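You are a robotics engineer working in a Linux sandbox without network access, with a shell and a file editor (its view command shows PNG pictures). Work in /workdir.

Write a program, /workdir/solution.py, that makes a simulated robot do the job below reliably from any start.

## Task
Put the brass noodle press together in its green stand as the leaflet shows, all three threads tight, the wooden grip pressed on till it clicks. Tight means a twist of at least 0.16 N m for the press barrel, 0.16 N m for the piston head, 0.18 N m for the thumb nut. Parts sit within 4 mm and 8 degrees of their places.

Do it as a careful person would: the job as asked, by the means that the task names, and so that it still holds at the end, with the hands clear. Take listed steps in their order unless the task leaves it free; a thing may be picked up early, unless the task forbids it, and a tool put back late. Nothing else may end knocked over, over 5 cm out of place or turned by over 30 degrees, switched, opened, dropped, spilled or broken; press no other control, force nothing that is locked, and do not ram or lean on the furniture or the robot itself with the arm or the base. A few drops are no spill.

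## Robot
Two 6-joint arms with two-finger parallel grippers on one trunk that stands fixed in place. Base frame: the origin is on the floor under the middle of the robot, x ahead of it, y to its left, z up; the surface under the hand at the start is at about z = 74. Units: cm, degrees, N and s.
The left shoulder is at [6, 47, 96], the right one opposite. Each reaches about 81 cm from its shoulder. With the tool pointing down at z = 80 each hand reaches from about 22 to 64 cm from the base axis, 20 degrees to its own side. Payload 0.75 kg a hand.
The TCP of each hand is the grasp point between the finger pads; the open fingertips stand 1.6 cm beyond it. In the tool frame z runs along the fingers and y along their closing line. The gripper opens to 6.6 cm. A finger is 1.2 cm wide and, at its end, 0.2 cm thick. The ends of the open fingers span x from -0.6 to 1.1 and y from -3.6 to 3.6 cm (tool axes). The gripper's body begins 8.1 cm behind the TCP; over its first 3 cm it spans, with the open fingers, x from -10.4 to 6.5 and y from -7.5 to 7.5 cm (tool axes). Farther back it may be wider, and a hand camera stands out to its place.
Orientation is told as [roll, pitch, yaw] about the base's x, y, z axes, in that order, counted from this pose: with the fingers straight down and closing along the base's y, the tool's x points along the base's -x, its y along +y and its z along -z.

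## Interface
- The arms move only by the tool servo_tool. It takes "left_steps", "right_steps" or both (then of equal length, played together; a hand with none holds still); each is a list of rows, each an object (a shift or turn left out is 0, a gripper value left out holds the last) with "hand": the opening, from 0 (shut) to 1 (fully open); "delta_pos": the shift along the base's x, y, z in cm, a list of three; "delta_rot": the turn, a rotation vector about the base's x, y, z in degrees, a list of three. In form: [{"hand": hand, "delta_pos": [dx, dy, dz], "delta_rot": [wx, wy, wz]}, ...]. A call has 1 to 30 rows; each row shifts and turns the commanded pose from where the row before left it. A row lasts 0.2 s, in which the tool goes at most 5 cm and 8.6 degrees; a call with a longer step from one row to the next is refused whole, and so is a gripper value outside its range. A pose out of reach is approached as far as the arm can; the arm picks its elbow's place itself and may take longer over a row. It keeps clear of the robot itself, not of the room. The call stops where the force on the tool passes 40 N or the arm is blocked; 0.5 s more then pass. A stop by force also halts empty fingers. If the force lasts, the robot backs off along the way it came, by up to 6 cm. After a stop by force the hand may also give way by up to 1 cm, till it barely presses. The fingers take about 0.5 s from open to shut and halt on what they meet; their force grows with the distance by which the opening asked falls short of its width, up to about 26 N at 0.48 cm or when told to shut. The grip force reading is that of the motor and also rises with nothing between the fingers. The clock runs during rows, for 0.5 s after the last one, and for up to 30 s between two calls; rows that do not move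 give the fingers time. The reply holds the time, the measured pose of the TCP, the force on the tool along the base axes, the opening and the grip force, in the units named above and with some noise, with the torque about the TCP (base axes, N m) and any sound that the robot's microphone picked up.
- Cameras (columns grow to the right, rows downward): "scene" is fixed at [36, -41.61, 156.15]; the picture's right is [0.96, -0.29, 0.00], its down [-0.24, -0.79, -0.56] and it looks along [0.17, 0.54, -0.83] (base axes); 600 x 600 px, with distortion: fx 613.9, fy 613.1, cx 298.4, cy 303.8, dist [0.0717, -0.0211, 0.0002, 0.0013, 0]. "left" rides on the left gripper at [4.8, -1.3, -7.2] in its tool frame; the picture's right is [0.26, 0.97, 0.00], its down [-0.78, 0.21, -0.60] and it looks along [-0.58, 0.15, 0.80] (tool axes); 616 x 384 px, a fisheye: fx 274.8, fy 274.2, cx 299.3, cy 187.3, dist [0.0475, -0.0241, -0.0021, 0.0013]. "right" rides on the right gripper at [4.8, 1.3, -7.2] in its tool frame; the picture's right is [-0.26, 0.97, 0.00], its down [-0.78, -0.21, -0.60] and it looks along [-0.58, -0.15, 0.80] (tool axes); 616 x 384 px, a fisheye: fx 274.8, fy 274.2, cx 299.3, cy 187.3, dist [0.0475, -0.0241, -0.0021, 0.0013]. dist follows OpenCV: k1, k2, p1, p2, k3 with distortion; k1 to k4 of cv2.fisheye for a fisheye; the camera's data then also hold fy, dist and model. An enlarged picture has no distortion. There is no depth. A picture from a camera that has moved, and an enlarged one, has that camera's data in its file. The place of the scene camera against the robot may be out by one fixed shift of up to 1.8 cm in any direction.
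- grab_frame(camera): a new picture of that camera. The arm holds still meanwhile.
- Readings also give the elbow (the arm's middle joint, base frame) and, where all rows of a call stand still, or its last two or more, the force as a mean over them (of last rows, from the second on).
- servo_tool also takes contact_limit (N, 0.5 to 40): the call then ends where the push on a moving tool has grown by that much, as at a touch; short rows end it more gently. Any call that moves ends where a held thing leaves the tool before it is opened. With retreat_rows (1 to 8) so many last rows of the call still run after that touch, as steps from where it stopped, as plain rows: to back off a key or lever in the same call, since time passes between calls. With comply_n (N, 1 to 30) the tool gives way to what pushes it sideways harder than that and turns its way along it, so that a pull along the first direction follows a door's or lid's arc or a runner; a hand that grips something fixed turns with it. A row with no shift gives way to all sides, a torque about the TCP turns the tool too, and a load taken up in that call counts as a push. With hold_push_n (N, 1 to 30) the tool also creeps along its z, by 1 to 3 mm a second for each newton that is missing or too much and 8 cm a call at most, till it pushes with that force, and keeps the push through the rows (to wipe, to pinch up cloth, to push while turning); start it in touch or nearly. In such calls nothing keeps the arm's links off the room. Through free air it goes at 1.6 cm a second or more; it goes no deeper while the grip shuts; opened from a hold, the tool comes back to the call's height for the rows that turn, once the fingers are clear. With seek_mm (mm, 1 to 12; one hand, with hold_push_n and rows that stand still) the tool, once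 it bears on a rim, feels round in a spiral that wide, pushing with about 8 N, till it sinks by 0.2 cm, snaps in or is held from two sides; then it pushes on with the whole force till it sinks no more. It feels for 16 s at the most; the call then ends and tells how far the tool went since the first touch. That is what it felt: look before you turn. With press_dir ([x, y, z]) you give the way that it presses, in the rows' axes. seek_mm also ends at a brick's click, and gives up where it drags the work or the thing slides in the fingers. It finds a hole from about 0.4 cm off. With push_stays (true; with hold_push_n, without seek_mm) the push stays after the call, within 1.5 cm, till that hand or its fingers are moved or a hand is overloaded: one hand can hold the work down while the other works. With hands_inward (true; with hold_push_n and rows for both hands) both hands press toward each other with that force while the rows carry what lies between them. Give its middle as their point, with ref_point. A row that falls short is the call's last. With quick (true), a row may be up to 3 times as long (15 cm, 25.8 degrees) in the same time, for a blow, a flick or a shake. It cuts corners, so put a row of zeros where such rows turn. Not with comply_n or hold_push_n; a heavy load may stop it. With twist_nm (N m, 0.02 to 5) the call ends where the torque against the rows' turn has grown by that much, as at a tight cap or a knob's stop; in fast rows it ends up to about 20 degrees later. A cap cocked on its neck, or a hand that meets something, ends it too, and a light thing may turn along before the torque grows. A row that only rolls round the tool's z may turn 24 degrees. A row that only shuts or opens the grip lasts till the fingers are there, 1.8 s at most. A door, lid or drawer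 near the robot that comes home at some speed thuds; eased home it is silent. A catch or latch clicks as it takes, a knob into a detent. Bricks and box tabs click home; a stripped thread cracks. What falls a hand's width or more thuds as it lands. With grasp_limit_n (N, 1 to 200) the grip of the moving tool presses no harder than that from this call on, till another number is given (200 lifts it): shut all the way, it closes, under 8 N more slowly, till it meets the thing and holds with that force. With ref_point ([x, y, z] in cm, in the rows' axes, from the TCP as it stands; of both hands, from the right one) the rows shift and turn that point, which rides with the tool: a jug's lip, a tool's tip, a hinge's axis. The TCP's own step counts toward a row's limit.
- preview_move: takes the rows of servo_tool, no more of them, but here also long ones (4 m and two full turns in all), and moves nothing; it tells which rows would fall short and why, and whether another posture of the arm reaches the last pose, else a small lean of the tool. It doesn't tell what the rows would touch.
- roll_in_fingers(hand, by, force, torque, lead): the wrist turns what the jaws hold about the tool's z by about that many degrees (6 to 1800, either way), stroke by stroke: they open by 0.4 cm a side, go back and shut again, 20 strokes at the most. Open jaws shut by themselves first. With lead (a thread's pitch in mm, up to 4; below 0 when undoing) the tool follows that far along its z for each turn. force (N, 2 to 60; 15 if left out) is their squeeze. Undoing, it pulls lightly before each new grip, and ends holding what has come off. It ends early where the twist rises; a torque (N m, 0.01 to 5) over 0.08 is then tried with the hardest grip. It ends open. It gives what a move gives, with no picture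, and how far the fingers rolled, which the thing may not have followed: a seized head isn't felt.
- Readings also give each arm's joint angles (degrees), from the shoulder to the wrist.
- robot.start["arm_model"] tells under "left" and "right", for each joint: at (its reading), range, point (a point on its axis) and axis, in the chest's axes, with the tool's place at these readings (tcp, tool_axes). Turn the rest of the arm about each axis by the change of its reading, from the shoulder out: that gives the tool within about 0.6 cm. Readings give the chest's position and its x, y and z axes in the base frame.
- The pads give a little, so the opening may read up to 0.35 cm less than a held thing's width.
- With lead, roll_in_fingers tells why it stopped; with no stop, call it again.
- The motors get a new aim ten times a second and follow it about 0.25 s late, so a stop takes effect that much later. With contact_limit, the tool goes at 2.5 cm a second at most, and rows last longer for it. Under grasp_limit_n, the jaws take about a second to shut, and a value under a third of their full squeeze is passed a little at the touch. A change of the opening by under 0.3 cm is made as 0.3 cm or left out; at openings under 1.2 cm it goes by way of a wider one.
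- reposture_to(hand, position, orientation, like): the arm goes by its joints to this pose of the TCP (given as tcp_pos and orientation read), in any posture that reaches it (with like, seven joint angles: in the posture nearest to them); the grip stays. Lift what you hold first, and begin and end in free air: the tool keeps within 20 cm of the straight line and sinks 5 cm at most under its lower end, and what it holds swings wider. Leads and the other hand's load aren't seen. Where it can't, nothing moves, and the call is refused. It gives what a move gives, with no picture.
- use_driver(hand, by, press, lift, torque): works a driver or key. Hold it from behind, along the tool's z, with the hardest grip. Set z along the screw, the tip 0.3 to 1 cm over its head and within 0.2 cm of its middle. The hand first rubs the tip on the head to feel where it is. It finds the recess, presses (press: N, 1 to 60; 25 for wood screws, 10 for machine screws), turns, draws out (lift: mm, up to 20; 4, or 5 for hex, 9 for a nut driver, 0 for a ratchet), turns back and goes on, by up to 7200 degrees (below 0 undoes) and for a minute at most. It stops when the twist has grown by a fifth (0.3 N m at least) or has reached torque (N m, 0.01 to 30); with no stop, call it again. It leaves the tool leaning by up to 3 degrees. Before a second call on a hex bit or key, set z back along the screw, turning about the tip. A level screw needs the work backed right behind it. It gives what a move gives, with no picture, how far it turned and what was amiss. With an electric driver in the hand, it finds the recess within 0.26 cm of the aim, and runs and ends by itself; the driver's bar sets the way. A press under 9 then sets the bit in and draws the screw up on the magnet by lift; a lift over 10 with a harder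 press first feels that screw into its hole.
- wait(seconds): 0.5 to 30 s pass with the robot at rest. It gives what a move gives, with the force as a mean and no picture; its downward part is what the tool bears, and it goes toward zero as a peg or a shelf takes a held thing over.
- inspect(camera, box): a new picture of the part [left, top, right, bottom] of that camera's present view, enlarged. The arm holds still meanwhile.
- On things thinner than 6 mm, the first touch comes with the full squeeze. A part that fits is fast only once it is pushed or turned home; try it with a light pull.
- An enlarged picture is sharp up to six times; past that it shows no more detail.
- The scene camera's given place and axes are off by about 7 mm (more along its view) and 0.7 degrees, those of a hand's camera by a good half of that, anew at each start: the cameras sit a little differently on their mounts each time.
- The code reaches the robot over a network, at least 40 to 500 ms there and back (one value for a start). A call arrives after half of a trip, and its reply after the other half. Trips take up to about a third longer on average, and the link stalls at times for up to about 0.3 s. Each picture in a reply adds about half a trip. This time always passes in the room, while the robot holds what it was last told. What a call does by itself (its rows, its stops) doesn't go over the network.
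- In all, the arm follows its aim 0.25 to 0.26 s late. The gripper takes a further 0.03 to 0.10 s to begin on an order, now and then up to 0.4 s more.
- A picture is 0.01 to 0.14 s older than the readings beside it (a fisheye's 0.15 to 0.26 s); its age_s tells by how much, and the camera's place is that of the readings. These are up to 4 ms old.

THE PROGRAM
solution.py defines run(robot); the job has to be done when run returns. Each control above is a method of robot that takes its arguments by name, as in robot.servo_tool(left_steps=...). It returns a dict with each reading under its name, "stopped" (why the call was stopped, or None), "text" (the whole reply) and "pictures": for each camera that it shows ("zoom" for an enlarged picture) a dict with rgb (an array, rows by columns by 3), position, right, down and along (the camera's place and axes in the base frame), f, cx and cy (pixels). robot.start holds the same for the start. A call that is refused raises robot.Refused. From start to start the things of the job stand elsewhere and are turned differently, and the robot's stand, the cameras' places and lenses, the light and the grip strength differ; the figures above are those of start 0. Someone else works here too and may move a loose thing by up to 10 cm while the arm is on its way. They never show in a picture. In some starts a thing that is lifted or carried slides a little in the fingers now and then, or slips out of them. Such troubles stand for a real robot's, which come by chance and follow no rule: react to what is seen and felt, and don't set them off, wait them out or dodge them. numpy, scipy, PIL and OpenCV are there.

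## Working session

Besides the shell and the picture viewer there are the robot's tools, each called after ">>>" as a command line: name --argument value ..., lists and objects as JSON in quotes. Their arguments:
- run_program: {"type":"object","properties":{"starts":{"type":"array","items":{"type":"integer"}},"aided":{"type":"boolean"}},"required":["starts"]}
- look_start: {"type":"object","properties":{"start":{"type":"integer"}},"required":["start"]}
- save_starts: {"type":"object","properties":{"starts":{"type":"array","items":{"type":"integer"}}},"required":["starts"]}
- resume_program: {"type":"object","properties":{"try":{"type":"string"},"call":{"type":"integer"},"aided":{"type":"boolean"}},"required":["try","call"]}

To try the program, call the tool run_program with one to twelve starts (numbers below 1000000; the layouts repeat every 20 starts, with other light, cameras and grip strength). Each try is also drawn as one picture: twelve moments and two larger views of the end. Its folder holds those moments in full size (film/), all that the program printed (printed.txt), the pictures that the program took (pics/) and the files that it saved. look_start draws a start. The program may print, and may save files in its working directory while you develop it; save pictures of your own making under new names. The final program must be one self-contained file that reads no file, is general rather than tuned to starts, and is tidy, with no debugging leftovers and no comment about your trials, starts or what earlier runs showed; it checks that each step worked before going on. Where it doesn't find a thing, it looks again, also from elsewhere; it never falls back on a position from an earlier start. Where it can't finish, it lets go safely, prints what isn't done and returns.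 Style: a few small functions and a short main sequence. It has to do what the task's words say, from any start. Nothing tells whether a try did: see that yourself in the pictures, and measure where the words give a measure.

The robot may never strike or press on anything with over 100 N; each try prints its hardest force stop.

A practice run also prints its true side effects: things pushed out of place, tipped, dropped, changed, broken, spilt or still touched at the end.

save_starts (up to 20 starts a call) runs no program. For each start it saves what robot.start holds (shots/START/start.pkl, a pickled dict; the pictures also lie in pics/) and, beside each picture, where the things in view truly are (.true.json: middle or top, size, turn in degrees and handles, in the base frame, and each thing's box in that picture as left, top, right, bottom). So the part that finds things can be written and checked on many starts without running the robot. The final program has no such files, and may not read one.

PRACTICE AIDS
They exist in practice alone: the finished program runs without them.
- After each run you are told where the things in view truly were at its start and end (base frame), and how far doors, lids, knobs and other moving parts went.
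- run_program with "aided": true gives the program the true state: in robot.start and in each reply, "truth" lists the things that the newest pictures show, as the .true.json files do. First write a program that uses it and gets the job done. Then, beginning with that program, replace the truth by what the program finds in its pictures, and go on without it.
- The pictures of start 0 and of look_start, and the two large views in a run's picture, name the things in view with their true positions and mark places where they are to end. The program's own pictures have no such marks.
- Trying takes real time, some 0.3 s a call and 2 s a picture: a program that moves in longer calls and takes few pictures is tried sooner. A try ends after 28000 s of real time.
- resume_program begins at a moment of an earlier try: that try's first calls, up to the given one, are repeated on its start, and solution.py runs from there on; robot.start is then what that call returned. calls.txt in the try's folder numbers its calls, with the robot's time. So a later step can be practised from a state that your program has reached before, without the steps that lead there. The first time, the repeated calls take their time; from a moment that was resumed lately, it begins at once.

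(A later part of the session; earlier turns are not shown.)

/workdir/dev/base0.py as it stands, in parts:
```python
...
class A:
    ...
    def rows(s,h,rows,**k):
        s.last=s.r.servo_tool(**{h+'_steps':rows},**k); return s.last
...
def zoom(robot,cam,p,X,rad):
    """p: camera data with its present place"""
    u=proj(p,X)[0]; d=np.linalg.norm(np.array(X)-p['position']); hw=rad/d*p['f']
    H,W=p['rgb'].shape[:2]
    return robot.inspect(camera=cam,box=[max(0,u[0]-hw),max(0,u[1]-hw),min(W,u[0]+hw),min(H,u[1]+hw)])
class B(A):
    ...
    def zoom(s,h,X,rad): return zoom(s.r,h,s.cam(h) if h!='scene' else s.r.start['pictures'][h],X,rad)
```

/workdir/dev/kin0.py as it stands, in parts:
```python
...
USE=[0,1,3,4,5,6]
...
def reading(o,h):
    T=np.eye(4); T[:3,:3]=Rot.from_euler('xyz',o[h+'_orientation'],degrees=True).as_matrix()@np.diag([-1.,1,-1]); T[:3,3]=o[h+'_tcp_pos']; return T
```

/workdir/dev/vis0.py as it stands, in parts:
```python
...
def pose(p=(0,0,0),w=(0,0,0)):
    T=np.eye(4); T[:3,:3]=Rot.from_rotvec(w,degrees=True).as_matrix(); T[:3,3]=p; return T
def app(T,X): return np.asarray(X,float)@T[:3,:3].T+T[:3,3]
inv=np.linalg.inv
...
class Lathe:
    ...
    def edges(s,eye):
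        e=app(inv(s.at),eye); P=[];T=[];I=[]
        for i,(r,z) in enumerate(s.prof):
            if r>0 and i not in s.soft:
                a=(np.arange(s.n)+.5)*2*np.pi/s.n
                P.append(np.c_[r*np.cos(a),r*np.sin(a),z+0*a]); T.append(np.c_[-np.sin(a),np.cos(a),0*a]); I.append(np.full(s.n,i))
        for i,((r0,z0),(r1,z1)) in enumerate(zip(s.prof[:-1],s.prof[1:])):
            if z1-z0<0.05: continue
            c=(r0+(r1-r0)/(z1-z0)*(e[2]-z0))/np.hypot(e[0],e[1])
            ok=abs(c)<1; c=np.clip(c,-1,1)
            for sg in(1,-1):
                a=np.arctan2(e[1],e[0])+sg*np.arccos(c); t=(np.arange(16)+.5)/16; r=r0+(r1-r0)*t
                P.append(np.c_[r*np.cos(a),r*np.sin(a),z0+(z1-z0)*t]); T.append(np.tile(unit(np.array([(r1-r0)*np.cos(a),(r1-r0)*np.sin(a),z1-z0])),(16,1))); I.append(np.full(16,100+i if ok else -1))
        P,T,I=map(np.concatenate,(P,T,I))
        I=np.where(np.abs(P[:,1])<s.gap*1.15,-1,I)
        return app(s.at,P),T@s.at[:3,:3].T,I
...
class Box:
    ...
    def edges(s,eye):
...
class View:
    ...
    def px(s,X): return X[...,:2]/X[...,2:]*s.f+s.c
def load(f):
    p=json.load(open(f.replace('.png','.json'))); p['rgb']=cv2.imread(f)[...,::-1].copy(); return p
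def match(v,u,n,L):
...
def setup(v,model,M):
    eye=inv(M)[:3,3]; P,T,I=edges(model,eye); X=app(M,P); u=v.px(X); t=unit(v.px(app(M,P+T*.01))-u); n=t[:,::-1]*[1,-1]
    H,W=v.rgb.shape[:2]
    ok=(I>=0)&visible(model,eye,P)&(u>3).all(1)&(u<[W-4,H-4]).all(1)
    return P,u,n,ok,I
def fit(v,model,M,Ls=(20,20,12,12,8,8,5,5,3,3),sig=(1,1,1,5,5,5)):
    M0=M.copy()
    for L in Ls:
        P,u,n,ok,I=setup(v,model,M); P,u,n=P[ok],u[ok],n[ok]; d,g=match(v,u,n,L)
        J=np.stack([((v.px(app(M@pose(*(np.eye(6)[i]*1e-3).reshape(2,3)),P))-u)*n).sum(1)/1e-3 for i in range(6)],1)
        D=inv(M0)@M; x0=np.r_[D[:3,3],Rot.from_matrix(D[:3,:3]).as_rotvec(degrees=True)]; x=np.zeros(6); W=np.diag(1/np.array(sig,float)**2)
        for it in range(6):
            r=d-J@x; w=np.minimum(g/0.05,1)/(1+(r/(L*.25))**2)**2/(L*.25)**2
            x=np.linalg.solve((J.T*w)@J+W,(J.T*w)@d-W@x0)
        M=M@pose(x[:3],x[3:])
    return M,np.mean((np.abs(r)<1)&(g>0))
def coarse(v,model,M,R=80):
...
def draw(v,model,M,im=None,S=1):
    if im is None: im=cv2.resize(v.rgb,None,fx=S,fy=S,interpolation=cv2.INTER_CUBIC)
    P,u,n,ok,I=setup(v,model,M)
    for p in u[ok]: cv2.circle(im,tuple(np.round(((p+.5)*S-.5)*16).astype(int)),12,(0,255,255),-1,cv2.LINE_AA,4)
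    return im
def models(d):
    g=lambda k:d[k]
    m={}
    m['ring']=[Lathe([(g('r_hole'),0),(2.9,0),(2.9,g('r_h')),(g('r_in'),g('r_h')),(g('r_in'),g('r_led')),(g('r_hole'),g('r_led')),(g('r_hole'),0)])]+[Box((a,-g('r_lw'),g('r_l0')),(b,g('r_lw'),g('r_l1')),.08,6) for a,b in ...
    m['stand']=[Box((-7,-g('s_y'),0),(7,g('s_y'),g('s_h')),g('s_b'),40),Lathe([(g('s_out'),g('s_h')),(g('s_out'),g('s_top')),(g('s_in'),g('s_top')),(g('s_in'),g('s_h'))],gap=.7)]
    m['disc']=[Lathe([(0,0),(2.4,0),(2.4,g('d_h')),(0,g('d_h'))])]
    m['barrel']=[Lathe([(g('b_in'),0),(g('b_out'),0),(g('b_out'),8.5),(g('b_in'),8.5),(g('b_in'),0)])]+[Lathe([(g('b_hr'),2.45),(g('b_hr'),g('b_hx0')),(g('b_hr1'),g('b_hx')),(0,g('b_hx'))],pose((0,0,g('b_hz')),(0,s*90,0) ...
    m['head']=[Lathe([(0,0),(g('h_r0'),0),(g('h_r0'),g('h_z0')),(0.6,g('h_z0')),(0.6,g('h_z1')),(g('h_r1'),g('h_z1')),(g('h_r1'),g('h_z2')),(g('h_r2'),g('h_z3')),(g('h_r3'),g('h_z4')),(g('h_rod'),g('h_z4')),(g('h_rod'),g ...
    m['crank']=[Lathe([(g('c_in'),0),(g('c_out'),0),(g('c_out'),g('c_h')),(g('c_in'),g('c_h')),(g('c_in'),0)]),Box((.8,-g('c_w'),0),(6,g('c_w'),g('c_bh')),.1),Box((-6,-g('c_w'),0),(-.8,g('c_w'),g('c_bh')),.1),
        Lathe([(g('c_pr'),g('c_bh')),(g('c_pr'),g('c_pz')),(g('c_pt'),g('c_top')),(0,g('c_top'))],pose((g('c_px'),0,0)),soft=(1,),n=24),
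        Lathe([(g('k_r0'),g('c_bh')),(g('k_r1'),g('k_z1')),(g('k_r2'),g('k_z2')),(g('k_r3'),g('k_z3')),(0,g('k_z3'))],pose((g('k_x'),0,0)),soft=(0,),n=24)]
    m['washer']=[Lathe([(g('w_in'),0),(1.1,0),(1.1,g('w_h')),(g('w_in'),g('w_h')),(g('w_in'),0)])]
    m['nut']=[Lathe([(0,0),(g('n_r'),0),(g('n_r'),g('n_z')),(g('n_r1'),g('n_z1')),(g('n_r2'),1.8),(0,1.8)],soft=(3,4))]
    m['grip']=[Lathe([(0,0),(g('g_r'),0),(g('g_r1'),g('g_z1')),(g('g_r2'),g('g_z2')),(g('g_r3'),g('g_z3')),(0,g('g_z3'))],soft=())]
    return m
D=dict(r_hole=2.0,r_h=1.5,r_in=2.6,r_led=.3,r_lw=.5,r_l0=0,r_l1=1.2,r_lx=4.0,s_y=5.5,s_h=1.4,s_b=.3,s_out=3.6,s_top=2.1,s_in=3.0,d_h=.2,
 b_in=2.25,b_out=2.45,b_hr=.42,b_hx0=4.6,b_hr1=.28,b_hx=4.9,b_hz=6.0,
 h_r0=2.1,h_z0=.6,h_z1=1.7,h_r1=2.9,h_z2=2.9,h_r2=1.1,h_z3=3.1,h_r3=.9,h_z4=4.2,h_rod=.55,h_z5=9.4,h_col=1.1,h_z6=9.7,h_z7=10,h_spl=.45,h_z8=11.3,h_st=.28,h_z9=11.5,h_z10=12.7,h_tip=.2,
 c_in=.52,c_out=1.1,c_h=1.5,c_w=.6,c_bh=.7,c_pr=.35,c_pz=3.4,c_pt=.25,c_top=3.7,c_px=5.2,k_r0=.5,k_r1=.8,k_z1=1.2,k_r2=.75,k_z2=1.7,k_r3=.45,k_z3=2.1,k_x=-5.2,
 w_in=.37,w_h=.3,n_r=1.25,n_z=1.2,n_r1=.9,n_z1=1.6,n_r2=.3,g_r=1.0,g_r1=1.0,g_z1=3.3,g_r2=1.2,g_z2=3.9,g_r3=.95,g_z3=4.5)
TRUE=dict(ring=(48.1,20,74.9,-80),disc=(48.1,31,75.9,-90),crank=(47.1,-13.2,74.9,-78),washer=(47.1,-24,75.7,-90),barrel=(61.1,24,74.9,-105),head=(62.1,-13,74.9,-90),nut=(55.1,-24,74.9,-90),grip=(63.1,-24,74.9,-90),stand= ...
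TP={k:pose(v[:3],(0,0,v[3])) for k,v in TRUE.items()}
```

View /tmp/m0.png

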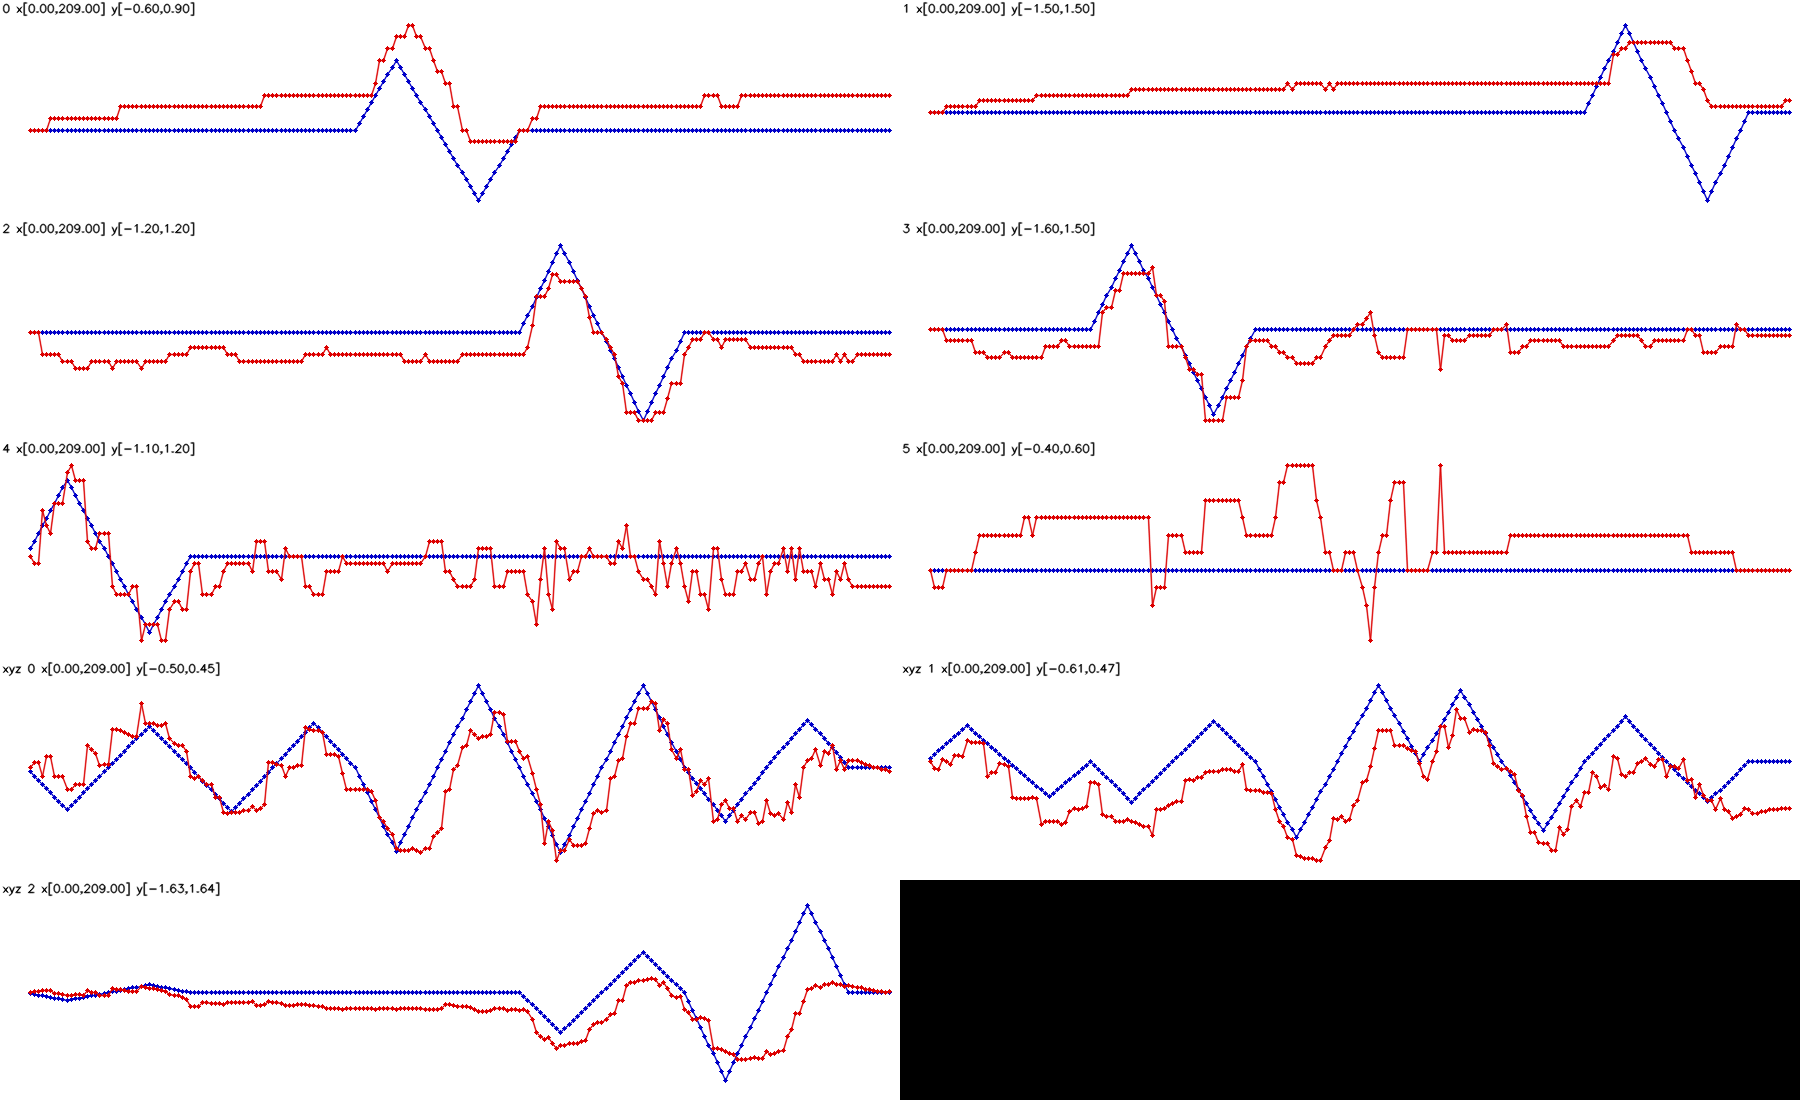

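```bash
cd /workdir; python3 - <<'EOF'
s=open('dev/vis0.py').read()
s=s.replace("""            if r>0 and i not in s.soft:
                a=(np.arange(s.n)+.5)*2*np.pi/s.n
                P.append(np.c_[r*np.cos(a),r*np.sin(a),z+0*a]); T.append(np.c_[-np.sin(a),np.cos(a),0*a]); I.append(np.full(s.n,i))""",
"""            if r>0:
                a=(np.arange(s.n)+.5)*2*np.pi/s.n; keep=np.ones(s.n,bool)
                if i in s.soft:
                    keep[:]=False
                    if 0<i<len(s.prof)-1:
                        face=[d[1]*(e[0]*np.cos(a)+e[1]*np.sin(a)-r)-d[0]*(e[2]-z) for d in np.diff(s.prof[i-1:i+2],axis=0)]
                        keep=face[0]*face[1]<0
                P.append(np.c_[r*np.cos(a),r*np.sin(a),z+0*a]); T.append(np.c_[-np.sin(a),np.cos(a),0*a]); I.append(np.where(keep,i,-1))""")
s=s.replace("if z1-z0<0.05: continue","if z1<=z0: continue")
s=s.replace("(g('b_out'),8.5),(g('b_in'),8.5)","(g('b_out'),g('b_h')),(g('b_in'),g('b_h'))")
s=s.replace("Box((-7,-g('s_y'),0),(7,g('s_y'),g('s_h'))","Box((-g('s_x'),-g('s_y'),g('s_z0')),(g('s_x'),g('s_y'),g('s_h'))")
s=s.replace("(g('n_r2'),1.8),(0,1.8)]","(g('n_r2'),g('n_z2')),(0,g('n_z2'))]")
s=s.replace("(g('h_tip'),12.9),(0,12.9)","(g('h_tip'),g('h_top')),(0,g('h_top'))")
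s=s.replace("(2.9,0),(2.9,g('r_h'))","(g('r_out'),0),(g('r_out'),g('r_h'))").replace("(2.4,0),(2.4,g('d_h'))","(g('d_r'),0),(g('d_r'),g('d_h'))").replace("(1.1,0),(1.1,g('w_h'))","(g('w_r'),0),(g('w_r'),g('w_h'))")
s=s.replace("(6,g('c_w'),g('c_bh')),.1),Box((-6,","(g('c_x1'),g('c_w'),g('c_bh')),.1),Box((-g('c_x0'),")
s=s.replace("D=dict(","D=dict(c_x1=6,c_x0=6,r_out=2.88,d_r=2.4,w_r=1.1,h_top=12.85,n_z2=1.8,s_x=7,s_z0=0.1,b_h=8.3,")
s=s.replace("g_z1=3.3,g_r2=1.2,g_z2=3.9,g_r3=.95,g_z3=4.5","g_z1=3.0,g_r2=1.2,g_z2=3.65,g_r3=1.0,g_z3=4.2").replace("r_lw=.5,r_l0=0,r_l1=1.2","r_lw=.45,r_l0=0,r_l1=1.2")
s=s.replace("def fit(","def dark(v,u,n):\n    return np.zeros(len(u),bool)\ndef fit(")
open('dev/vis0.py','w').write(s)
EOF
cat > dev/geo2.py <<'EOF'
import sys,glob,pickle; sys.path.insert(0,'dev')
from vis0 import *
np.set_printoptions(precision=2,suppress=True,linewidth=200)
names=['ring','disc','crank','washer','barrel','head','nut','grip','stand']
m=models(D); obs=[]; cams=[]
def cam_fit(items):
    # shared correction from per-view fits
    from scipy.optimize import least_squares
    def f(x):
        return np.concatenate([(v.px(app(inv(v.T@pose(x[:3],x[3:]))@TP[k],c))-v.px(app(M,c)))/v.f*85 for k,v,M,c in items]+[x*[.01,.01,.005,.01,.01,.01]])
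    r=least_squares(f,np.zeros(6),loss='cauchy',f_scale=.05); print(r.x,np.abs(r.fun[:-6]).reshape(-1,2).max(1)); return pose(r.x[:3],r.x[3:])
for run in ['003_start8','003_start9','006_start3','006_start5','006_start6']:
    fs=sorted(glob.glob(f'runs/{run}/pics/*zoom.png'))[:9]; items=[]
    for k,f in zip(names,fs):
        v=View(load(f)); v.name=f; M=inv(v.T)@TP[k]; M=coarse(v,m[k],M,280); M,q=fit(v,m[k],M,sig=(.1,.1,.1,.3,.3,.3))
        items.append((k,v,M,np.array([0,0,dict(barrel=4,head=5,grip=2).get(k,.5)])))
    C=cam_fit(items); cams.append(C)
    for k,v,M,c in items: obs.append([k,v,len(cams)-1,None])
for k,f in [('ring','004_start1/pics/049'),('disc','004_start1/pics/052'),('barrel','004_start1/pics/057'),('stand','005_start1/pics/004'),('crank','005_start1/pics/241'),('washer','005_start1/pics/244'),('nut','005_start1/pics/247'),('grip','005_start1/pics/251'),('head','005_start1/pics/256'),('head','005_start1/pics/259'),('head','005_start1/pics/266'),('crank','005_start1/pics/276'),('nut','005_start1/pics/276'),('grip','005_start1/pics/276'),('stand','006_start5/pics/069'),('stand','006_start5/pics/065'),('stand','006_start5/pics/041'),('stand','006_start5/pics/075')]:
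    v=View(load(f'runs/{f}_zoom.png')); v.name=f; M0=inv(v.T)@TP[k]; best=None
    for s in(0.9,0.95,1,1.05,1.1):
        M=M0.copy(); M[:3,3]*=s; M=coarse(v,m[k],M,170); M,q=fit(v,m[k],M,Ls=(30,30,20,20,12,12,8,8,5,5,3,3))
        if best is None or q>best[0]: best=(q,M)
    E=inv(v.T)@TP[k]@inv(best[1]); print(k,f,round(best[0],2),E[:3,3],Rot.from_matrix(v.T[:3,:3]@E[:3,:3]@v.T[:3,:3].T).as_rotvec(degrees=True))
    obs.append([k,v,None,best[1]])
pickle.dump((obs,cams),open('/tmp/obs.pkl','wb'))
EOF
cat > dev/geo3.py <<'EOF'
import sys,glob,pickle; sys.path.insert(0,'dev')
from vis0 import *
np.set_printoptions(precision=2,suppress=True,linewidth=200)
obs,cams=pickle.load(open('/tmp/obs.pkl','rb'))
D0=dict(D); keys=list(D); nk=len(keys)
pre=dict(ring='r',disc='d',crank='ck',washer='w',barrel='b',head='h',nut='n',grip='g',stand='s')
def getM(o): return o[3] if o[2] is None else inv(o[1].T@cams[o[2]])@TP[o[0]]
free=[i for i,o in enumerate(obs) if o[2] is None]; N=nk+6*len(cams)+6*len(free)
for L in(10,10,8,8,6,6,5,4,4,3,3,3):
    m=models(D); md=[models({**D,k:D[k]+1e-3}) for k in keys]; rows=[]
    for i,o in enumerate(obs):
        k,v=o[:2]; M=getM(o); P,u,n,ok,I=setup(v,m[k],M); d,g=match(v,u[ok],n[ok],L); eye=inv(M)[:3,3]
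        J=np.zeros((ok.sum(),N)); dd=lambda X:((v.px(X)-u)*n).sum(1)[ok]/1e-3
        for j,kk in enumerate(keys):
            if kk[0] in pre[k]: J[:,j]=dd(app(M,edges(md[j][k],eye)[0]))
        for j in range(6):
            E=pose(*(np.eye(6)[j]*1e-3).reshape(2,3))
            if o[2] is None: J[:,nk+6*len(cams)+6*free.index(i)+j]=dd(app(M@E,P))
            else: J[:,nk+6*o[2]+j]=dd(app(inv(E)@M,P))
        rows.append((J,d,g))
    J,d,g=(np.concatenate([r[i] for r in rows]) for i in range(3)); x=np.zeros(N)
    W=np.r_[np.full(nk,1/.03**2),np.full(N-nk,1/.5**2)]; x0=np.r_[[D[k]-D0[k] for k in keys],np.zeros(N-nk)]
    for it in range(5):
        r=d-J@x; w=np.minimum(g/0.05,1)/(1+(r/(L*.3))**2)**2/(L*.3)**2
        x=np.linalg.solve((J.T*w)@J+np.diag(W),(J.T*w)@d-W*x0*.1)
    for j,k in enumerate(keys): D[k]+=x[j]
    for j in range(len(cams)): cams[j]=cams[j]@pose(*x[nk+6*j:nk+6*j+6].reshape(2,3))
    for j,i in enumerate(free): a=nk+6*len(cams)+6*j; obs[i][3]=obs[i][3]@pose(*x[a:a+6].reshape(2,3))
    print(L,np.mean((np.abs(r)<1)&(g>0)))
print(', '.join(f'{k}={v:.3f}' for k,v in sorted(D.items())))
pickle.dump((obs,cams,D),open('/tmp/obs2.pkl','wb'))
m=models(D); ims=[cv2.resize(draw(o[1],m[o[0]],getM(o)),(616,616)) for o in obs if o[2] is None]
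cv2.imwrite('/tmp/m0.png',np.vstack([np.hstack([ims[j] for j in r]) for r in((0,2,4),(5,6,7),(9,10,11))])[...,::-1])
EOF
time python3 dev/geo2.py; time python3 dev/geo3.py
```

```text
[ 0.85  1.   -0.81 -0.02  0.27  0.17] [0.01 0.02 0.01 0.02 0.09 0.01 0.01 0.01 0.06]
[-0.6  -0.13  0.21  0.15 -0.3   0.96] [0.   0.   0.01 0.02 0.15 0.02 0.04 0.02 0.04]
[-0.09 -0.94 -0.19 -0.18 -0.19  0.15] [0.02 0.02 0.01 0.03 0.04 0.01 0.   0.04 0.04]
[ 0.92  0.   -0.36 -0.2   0.72 -1.27] [0.02 0.01 0.03 0.01 0.08 0.01 0.03 0.04 0.05]
[-0.57 -0.77  0.65 -0.77  0.16  0.13] [0.01 0.02 0.01 0.01 0.07 0.01 0.01 0.01 0.04]
ring 004_start1/pics/049 0.6 [-0.99 -0.77  0.14] [ 1.27 -2.05  1.04]
disc 004_start1/pics/052 0.95 [-0.59 -0.55  0.29] [ 0.38 -1.84 -0.99]
barrel 004_start1/pics/057 0.62 [-0.7  -0.6   0.39] [ 0.59 -1.67  0.88]
stand 005_start1/pics/004 0.62 [-1.92 -0.73  0.13] [ 2.48 -1.56  1.44]
crank 005_start1/pics/241 0.67 [-0.93  0.79  0.9 ] [ 1.55  4.71 -1.46]
washer 005_start1/pics/244 0.66 [-0.55  0.5   0.74] [ 0.96  3.48 -1.95]
nut 005_start1/pics/247 0.69 [-0.86  0.46  1.05] [ 2.92  3.68 -1.82]
grip 005_start1/pics/251 0.66 [-0.7   1.01  1.48] [ 2.97  6.08 -0.84]
head 005_start1/pics/256 0.64 [-0.89 -0.03  1.52] [ 0.22  7.86 -2.27]
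head 005_start1/pics/259 0.56 [-0.04  2.68  2.23] [ 2.23  3.68 -2.71]
head 005_start1/pics/266 0.48 [0.31 0.57 1.3 ] [ -0.55  -0.22 -11.99]
crank 005_start1/pics/276 0.48 [ 1.56 -1.21  2.25] [ -3.24  -4.   -13.63]
nut 005_start1/pics/276 0.83 [-0.33  1.19  2.11] [-1.83  2.15 -5.86]
grip 005_start1/pics/276 0.74 [-0.54  0.39  2.6 ] [ 0.01 -0.1  -6.36]
stand 006_start5/pics/069 0.57 [-0.89  0.11 -0.23] [ 2.55 -2.34  0.36]
stand 006_start5/pics/065 0.64 [-0.6  -0.38 -0.59] [ 1.64 -2.85  0.69]
stand 006_start5/pics/041 0.57 [-0.84 -0.3  -0.35] [ 1.17 -2.11 -1.3 ]
stand 006_start5/pics/075 0.67 [-0.93  0.27  0.65] [-2.28  2.84  1.06]
10 0.6273877017008286
10 0.6969657280069854
8 0.7392769607843137
8 0.7458696700118322
6 0.7728288983385209
6 0.7741412548194883
5 0.7802712160979878
4 0.7862141357592722
4 0.7871391076115486
3 0.7898534878635469
3 0.7899899286246004
3 0.7908239208475615
b_h=8.367, b_hr=0.440, b_hr1=0.291, b_hx=4.900, b_hx0=4.618, b_hz=5.801, b_in=2.357, b_out=2.488, c_bh=0.805, c_h=1.504, c_in=0.527, c_out=1.129, c_pr=0.397, c_pt=0.277, c_px=5.194, c_pz=3.366, c_top=3.707, c_w=0.607, c_x0=5.999, c_x1=5.966, d_h=0.210, d_r=2.398, g_r=1.020, g_r1=1.056, g_r2=1.244, g_r3=1.048, g_z1=2.990, g_z2=3.580, g_z3=4.186, h_col=1.197, h_r0=2.050, h_r1=2.893, h_r2=1.090, h_r3=0.947, h_rod=0.595, h_spl=0.501, h_st=0.300, h_tip=0.194, h_top=12.903, h_z0=0.611, h_z1=1.618, h_z10=12.734, h_z2=2.839, h_z3=2.994, h_z4=4.205, h_z5=9.375, h_z6=9.798, h_z7=10.098, h_z8=11.332, h_z9=11.633, k_r0=0.578, k_r1=0.767, k_r2=0.797, k_r3=0.502, k_x=-5.205, k_z1=1.069, k_z2=1.464, k_z3=1.915, n_r=1.275, n_r1=0.890, n_r2=0.295, n_z=1.205, n_z1=1.596, n_z2=1.771, r_h=1.506, r_hole=1.992, r_in=2.623, r_l0=0.027, r_l1=1.194, r_led=0.230, r_lw=0.426, r_lx=3.972, r_out=2.882, s_b=0.378, s_h=1.399, s_in=3.080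, s_out=3.687, s_top=2.111, s_x=6.980, s_y=5.480, s_z0=0.179, w_h=0.300, w_in=0.353, w_r=1.082
real	0m31.844s
user	0m28.947s
sys	0m2.565s

real	0m27.032s
user	0m31.100s
sys	0m2.000s
```

View /tmp/m0.png

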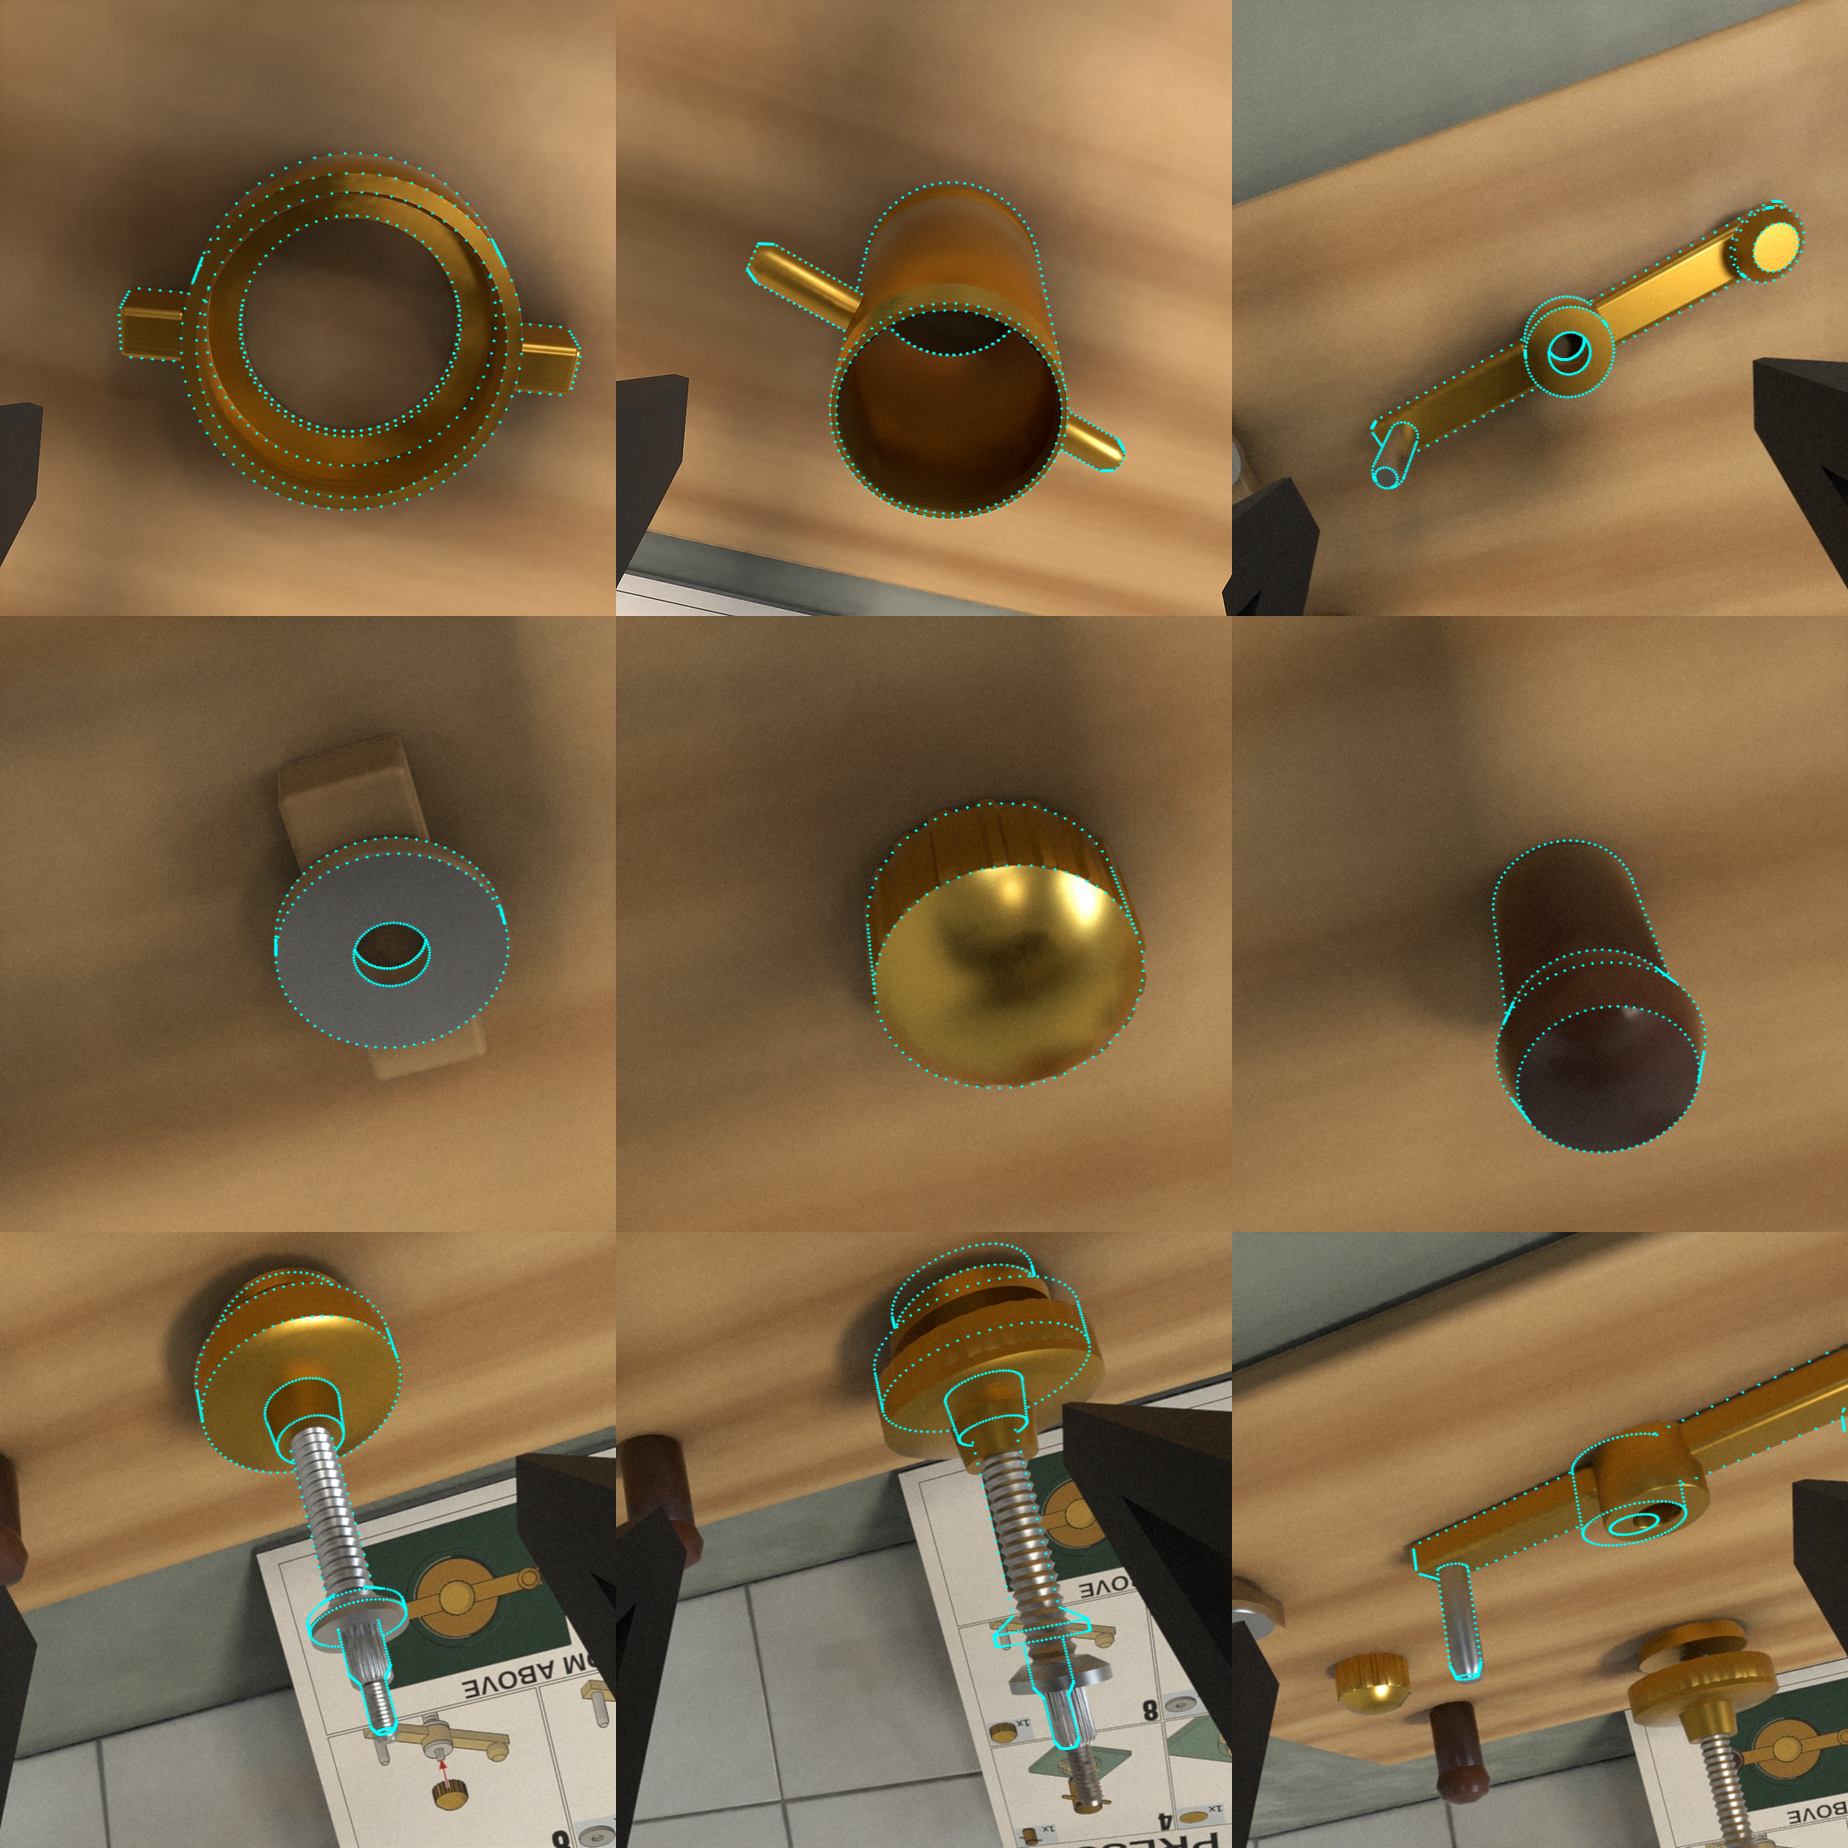

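```bash
cd /workdir; cat > dev/err1.py <<'EOF'
import sys,glob,pickle; sys.path.insert(0,'dev')
from vis0 import *
from kin0 import *
import vis0
np.set_printoptions(precision=2,suppress=True,linewidth=200)
_,_,D=pickle.load(open('/tmp/obs2.pkl','rb')); m=models(D)['stand']
old=vis0.setup
def setup2(v,model,M):
    P,u,n,ok,I=old(v,model,M)
    if not hasattr(v,'dk'):
        f=cv2.blur(v.rgb.astype(np.float32),(5,5)); v.dk=cv2.dilate(cv2.erode(((f.max(2)<75)&(f[...,1]<1.15*f[...,0])&(f[...,0]<1.7*f[...,2])).astype(np.uint8),np.ones((5,5))),np.ones((15,15)))>0
    uu=np.clip(np.nan_to_num(u).round().astype(int),0,615)
    return P,u,n,ok&~v.dk[uu[:,1],uu[:,0]],I
vis0.setup=setup2
data=[]
for run in ['006_start3','006_start5','006_start6']:
    log=pickle.load(open(f'runs/{run}/log.pkl','rb')); fs=sorted(glob.glob(f'runs/{run}/pics/*zoom.png')); j=0; last=log[0][2]; prev={}
    for i,(n,k,o) in enumerate(log):
        if n=='servo_tool': last=o
        if n!='inspect': continue
        f=fs[j]; j+=1; h=k['camera']
        if h=='scene': continue
        v=View(load(f)); M0=inv(v.T)@TP['stand']; best=None
        for s in(0.88,0.94,1,1.06,1.12):
            M=M0.copy(); M[:3,3]*=s
            try: M=coarse(v,m,M,60); M,q=fit(v,m,M,Ls=(30,30,20,20,12,12,8,8,5,5,3,3))
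            except Exception as e: continue
            if best is None or q>best[0]: best=(q,M)
        Tc=TP['stand']@inv(best[1]); rd=reading(last,h); Tt=Tc@inv(v.T)@rd
        q=np.array(last[h+'_joint angles'])[USE]
        print(run[4:],h[0],i,round(best[0],2),q.round(),'tcp',Tt[:3,3]-rd[:3,3],'rot(tool)',Rot.from_matrix(rd[:3,:3].T@Tt[:3,:3]).as_rotvec(degrees=True))
        data.append(dict(run=run,h=h,q=q,read=v.T,true=Tc,rd=rd,score=best[0],am=log[0][2]['arm_model'][h],f=f))
pickle.dump(data,open('/tmp/err.pkl','wb'))
EOF
python3 dev/err1.py | head -72
```

```text
start3 l 13 0.71 [ 39. -12. 124.   1.  69.  -1.] tcp [ 0.06 -0.36  1.23] rot(tool) [ 0.8   3.17 -1.95]
start3 l 16 0.84 [43. 45. 68.  2. 48. -2.] tcp [-0.45  0.11  0.26] rot(tool) [ 0.78  1.92 -1.84]
start3 l 19 0.87 [ 38.  50.  59.  16.  59. -48.] tcp [-0.6   0.38  0.39] rot(tool) [ 2.21  1.25 -1.71]
start3 l 22 0.84 [ 48.  49.  61. -15.  56.  46.] tcp [-0.07 -0.04  0.31] rot(tool) [-0.95  1.54 -1.85]
start3 l 25 0.84 [43. 47. 67.  2. 48. -1.] tcp [-0.46  0.09  0.27] rot(tool) [ 0.7   2.04 -1.88]
start3 l 28 0.86 [43. 34. 92.  4. 21. -4.] tcp [-0.44  0.04  0.  ] rot(tool) [ 0.99  2.04 -1.92]
start3 l 31 0.86 [ 32.  39.  80.  39.  44. -71.] tcp [-0.73  0.15  0.31] rot(tool) [ 2.66  0.39 -1.81]
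start3 l 34 0.85 [ 54.  38.  82. -38.  40.  70.] tcp [0.21 0.1  0.25] rot(tool) [-1.5   0.72 -2.01]
start3 l 37 0.86 [43. 34. 92.  4. 21. -4.] tcp [-0.47  0.03  0.02] rot(tool) [ 0.94  2.03 -1.95]
start3 l 40 0.86 [ 43.  26. 110.  24.   3. -24.] tcp [-0.65 -0.42 -0.  ] rot(tool) [ 1.92  1.62 -2.01]
start3 l 43 0.88 [ 24.  36.  90.  56.  43. -94.] tcp [-0.68 -0.01  0.41] rot(tool) [ 2.96 -0.58 -1.74]
start3 l 46 0.79 [ 43.  29. 104.   6.   5.  -5.] tcp [-0.51 -0.16 -0.1 ] rot(tool) [ 1.26  1.93 -1.95]
start3 l 49 0.79 [ 43.  29. 104.  16.   6. -16.] tcp [-0.57 -0.21 -0.07] rot(tool) [ 1.61  1.81 -1.95]
start3 l 52 0.91 [43. 60. 23.  1. 85. -1.] tcp [-0.62  0.4   0.34] rot(tool) [ 0.84  1.77 -1.8 ]
start3 l 55 0.9 [42. 64. 16.  3. 89. -8.] tcp [-0.91  0.69  0.24] rot(tool) [ 1.02  1.75 -1.79]
start3 l 58 0.87 [48. 65. 14. -6. 90. 27.] tcp [-0.6   0.44  0.27] rot(tool) [-0.07  1.93 -1.78]
start3 l 61 0.86 [ 42.  55.  35.   4.  80. -13.] tcp [-0.53  0.33  0.37] rot(tool) [ 1.24  1.82 -1.8 ]
start3 r 63 0.69 [ 39. -13. 125.   1.  69.  -2.] tcp [-0.05  0.87  2.35] rot(tool) [-1.13 -0.69  1.23]
start3 r 66 0.86 [48. 48. 70.  3. 23. -3.] tcp [ 0.12 -0.87  0.77] rot(tool) [-0.25 -2.61  2.54]
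start3 r 69 0.89 [ 57.  55.  56. -38.  45.  64.] tcp [-0.91 -0.52  0.11] rot(tool) [-2.45  0.49  2.02]
start3 r 72 0.82 [ 40.  57.  54.  39.  48. -65.] tcp [ 0.91 -0.85  0.8 ] rot(tool) [ 2.13 -2.72  1.89]
start3 r 75 0.85 [48. 50. 68.  4. 23. -4.] tcp [ 0.16 -0.87  0.78] rot(tool) [-0.2  -2.64  2.51]
start3 r 78 0.83 [ 48.  41.  87.  17.   4. -17.] tcp [ 0.38 -1.31  0.76] rot(tool) [ 1.17 -2.49  2.55]
start3 r 81 0.81 [ 48.  41.  88.  15.   3. -15.] tcp [ 0.33 -1.31  0.75] rot(tool) [ 1.02 -2.54  2.54]
start3 r 84 0.83 [ 48.  41.  88.  15.   3. -14.] tcp [ 0.34 -1.32  0.77] rot(tool) [ 1.01 -2.53  2.56]
start3 r 87 0.81 [ 48.  41.  88.  13.   3. -13.] tcp [ 0.33 -1.28  0.75] rot(tool) [ 0.88 -2.54  2.54]
start3 r 90 0.81 [ 48.  40.  89.  13.   2. -12.] tcp [ 0.34 -1.35  0.76] rot(tool) [ 0.9  -2.53  2.54]
start3 r 93 0.81 [ 48.  40.  89.  13.   2. -12.] tcp [ 0.34 -1.35  0.76] rot(tool) [ 0.89 -2.53  2.55]
start3 r 96 0.82 [ 48.  40.  89.  13.   2. -12.] tcp [ 0.35 -1.34  0.76] rot(tool) [ 0.92 -2.53  2.55]
start3 r 99 0.81 [ 48.  40.  90.  13.   2. -12.] tcp [ 0.35 -1.34  0.76] rot(tool) [ 0.92 -2.52  2.55]
start3 r 102 0.9 [48. 67. 13.  0. 68.  1.] tcp [ 0.04 -0.23  0.82] rot(tool) [-1.88 -2.19  1.3 ]
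start3 r 105 0.87 [50. 67. 14. -4. 68.  9.] tcp [-0.06 -0.11  0.81] rot(tool) [-2.11 -1.83  1.12]
start3 r 108 0.88 [ 46.  68.  15.   6.  68. -10.] tcp [ 0.46 -0.14  2.74] rot(tool) [-0.96 -5.34  1.14]
start3 r 111 0.86 [ 55.  68.  13. -17.  73.  32.] tcp [-0.57 -0.25 -0.86] rot(tool) [-2.    1.01  0.45]
start5 l 13 0.74 [ 38. -13. 125.   1.  68.  -2.] tcp [0.22 0.13 0.61] rot(tool) [-2.98  0.02  0.69]
start5 l 16 0.89 [43. 45. 68.  1. 47. -1.] tcp [-0.33 -0.37  0.16] rot(tool) [-2.13 -0.44  1.55]
start5 l 19 0.86 [ 38.  50.  59.  16.  58. -48.] tcp [-0.29 -0.18 -0.08] rot(tool) [-1.99  1.62  1.09]
start5 l 22 0.85 [ 49.  49.  60. -15.  56.  46.] tcp [-0.3  -0.56  0.39] rot(tool) [-1.47 -2.2   1.14]
start5 l 25 0.88 [44. 47. 67.  1. 47. -1.] tcp [-0.34 -0.39  0.15] rot(tool) [-2.25 -0.47  1.58]
start5 l 28 0.82 [44. 34. 93.  3. 20. -3.] tcp [-0.62 -0.57  0.1 ] rot(tool) [-0.67 -0.3   2.28]
start5 l 31 0.82 [ 32.  39.  81.  39.  43. -72.] tcp [-0.58 -0.18 -0.29] rot(tool) [-0.57  1.8   1.64]
start5 l 34 0.77 [ 54.  38.  82. -39.  41.  71.] tcp [-0.51 -0.91  0.47] rot(tool) [-0.22 -2.04  1.63]
start5 l 37 0.8 [44. 34. 93.  2. 20. -1.] tcp [-0.62 -0.58  0.11] rot(tool) [-0.67 -0.29  2.3 ]
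start5 l 40 0.83 [ 44.  26. 111.  19.   2. -20.] tcp [-0.8  -0.67  0.04] rot(tool) [ 0.17 -0.34  2.34]
start5 l 43 0.84 [ 44.  26. 111.  19.   2. -20.] tcp [-0.8  -0.67  0.05] rot(tool) [ 0.17 -0.35  2.35]
start5 l 46 0.84 [ 44.  26. 111.  19.   2. -20.] tcp [-0.8  -0.68  0.04] rot(tool) [ 0.16 -0.36  2.34]
start5 l 49 0.83 [ 44.  26. 111.  19.   2. -20.] tcp [-0.8  -0.67  0.04] rot(tool) [ 0.18 -0.35  2.34]
start5 l 52 0.86 [44. 48. 46.  1. 74. -1.] tcp [-0.15 -0.23  0.17] rot(tool) [-2.8  -0.32  0.35]
start5 l 55 0.85 [ 38.  61.  21.  10.  90. -41.] tcp [-0.12 -0.14  0.05] rot(tool) [-2.47  1.77 -0.57]
start5 l 58 0.83 [49. 57. 28. -8. 85. 40.] tcp [-0.19 -0.41  0.34] rot(tool) [-2.2  -2.16 -0.28]
start5 l 61 0.89 [43. 50. 45.  1. 74. -1.] tcp [-0.16 -0.24  0.19] rot(tool) [-2.86 -0.31  0.33]
start5 r 63 0.77 [ 38. -13. 124.   1.  68.  -2.] tcp [ 0.59 -0.63 -0.3 ] rot(tool) [-2.15  3.38 -1.8 ]
start5 r 66 0.87 [48. 48. 69.  3. 24. -3.] tcp [ 0.9  -0.32 -0.72] rot(tool) [-1.17  3.16 -0.43]
start5 r 69 0.81 [ 57.  56.  55. -38.  45.  64.] tcp [ 1.52 -1.34 -0.44] rot(tool) [ 2.6   2.59 -0.56]
start5 r 72 0.75 [ 40.  57.  53.  39.  48. -64.] tcp [ 0.14  0.23 -0.04] rot(tool) [-3.62 -0.05 -1.28]
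start5 r 75 0.84 [48. 50. 68.  3. 24. -3.] tcp [ 0.88 -0.34 -0.71] rot(tool) [-1.19  3.16 -0.46]
start5 r 78 0.84 [ 48.  41.  87.  20.   4. -20.] tcp [ 0.74  0.39 -0.58] rot(tool) [-2.47  2.42 -0.34]
start5 r 81 0.84 [ 48.  41.  87.  16.   3. -16.] tcp [ 0.75  0.43 -0.59] rot(tool) [-2.41  2.49 -0.33]
start5 r 84 0.81 [ 48.  41.  87.  27.   4. -27.] tcp [ 0.76  0.42 -0.53] rot(tool) [-2.64  2.29 -0.51]
start5 r 87 0.82 [ 48.  41.  87.  18.   3. -17.] tcp [ 0.76  0.42 -0.54] rot(tool) [-2.46  2.43 -0.33]
start5 r 90 0.83 [ 48.  40.  89.  21.   1. -21.] tcp [ 0.69  0.69 -0.44] rot(tool) [-2.44  2.48 -0.29]
start5 r 93 0.83 [ 48.  40.  89.  21.   1. -21.] tcp [ 0.68  0.68 -0.44] rot(tool) [-2.44  2.49 -0.3 ]
start5 r 96 0.82 [ 48.  40.  89.  21.   1. -21.] tcp [ 0.69  0.68 -0.44] rot(tool) [-2.45  2.49 -0.3 ]
start5 r 99 0.81 [ 48.  40.  90.  21.   1. -21.] tcp [ 0.68  0.69 -0.45] rot(tool) [-2.43  2.48 -0.3 ]
start5 r 102 0.84 [49. 67. 14.  0. 68.  1.] tcp [ 0.21 -1.12 -0.78] rot(tool) [-1.41  3.37 -1.38]
start5 r 105 0.84 [49. 65. 16. -2. 67.  5.] tcp [ 0.24 -1.18 -0.78] rot(tool) [-1.23  3.46 -1.47]
start5 r 108 0.86 [ 46.  64.  18.   8.  66. -13.] tcp [ 0.06 -1.   -0.73] rot(tool) [-2.08  2.83 -1.48]
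start5 r 111 0.86 [ 55.  65.  18. -17.  70.  34.] tcp [ 0.66 -1.34 -0.72] rot(tool) [ 0.37  3.88 -1.35]
start6 l 13 0.72 [ 38. -13. 125.   1.  68.  -2.] tcp [ 0.93 -0.33  1.04] rot(tool) [-1.99  0.97  3.18]
start6 l 16 0.84 [43. 46. 67.  1. 48. -2.] tcp [ 0.5  -0.3   0.16] rot(tool) [-0.87 -0.45  3.43]
start6 l 19 0.86 [ 38.  50.  58.  16.  59. -48.] tcp [ 0.35 -0.51  0.03] rot(tool) [-0.95  0.47  3.27]
start6 l 22 0.84 [ 49.  49.  60. -15.  56.  46.] tcp [ 0.43 -0.03  0.28] rot(tool) [-0.34 -1.11  3.26]Exception ignored on flushing sys.stdout:
BrokenPipeError: [Errno 32] Broken pipe
```

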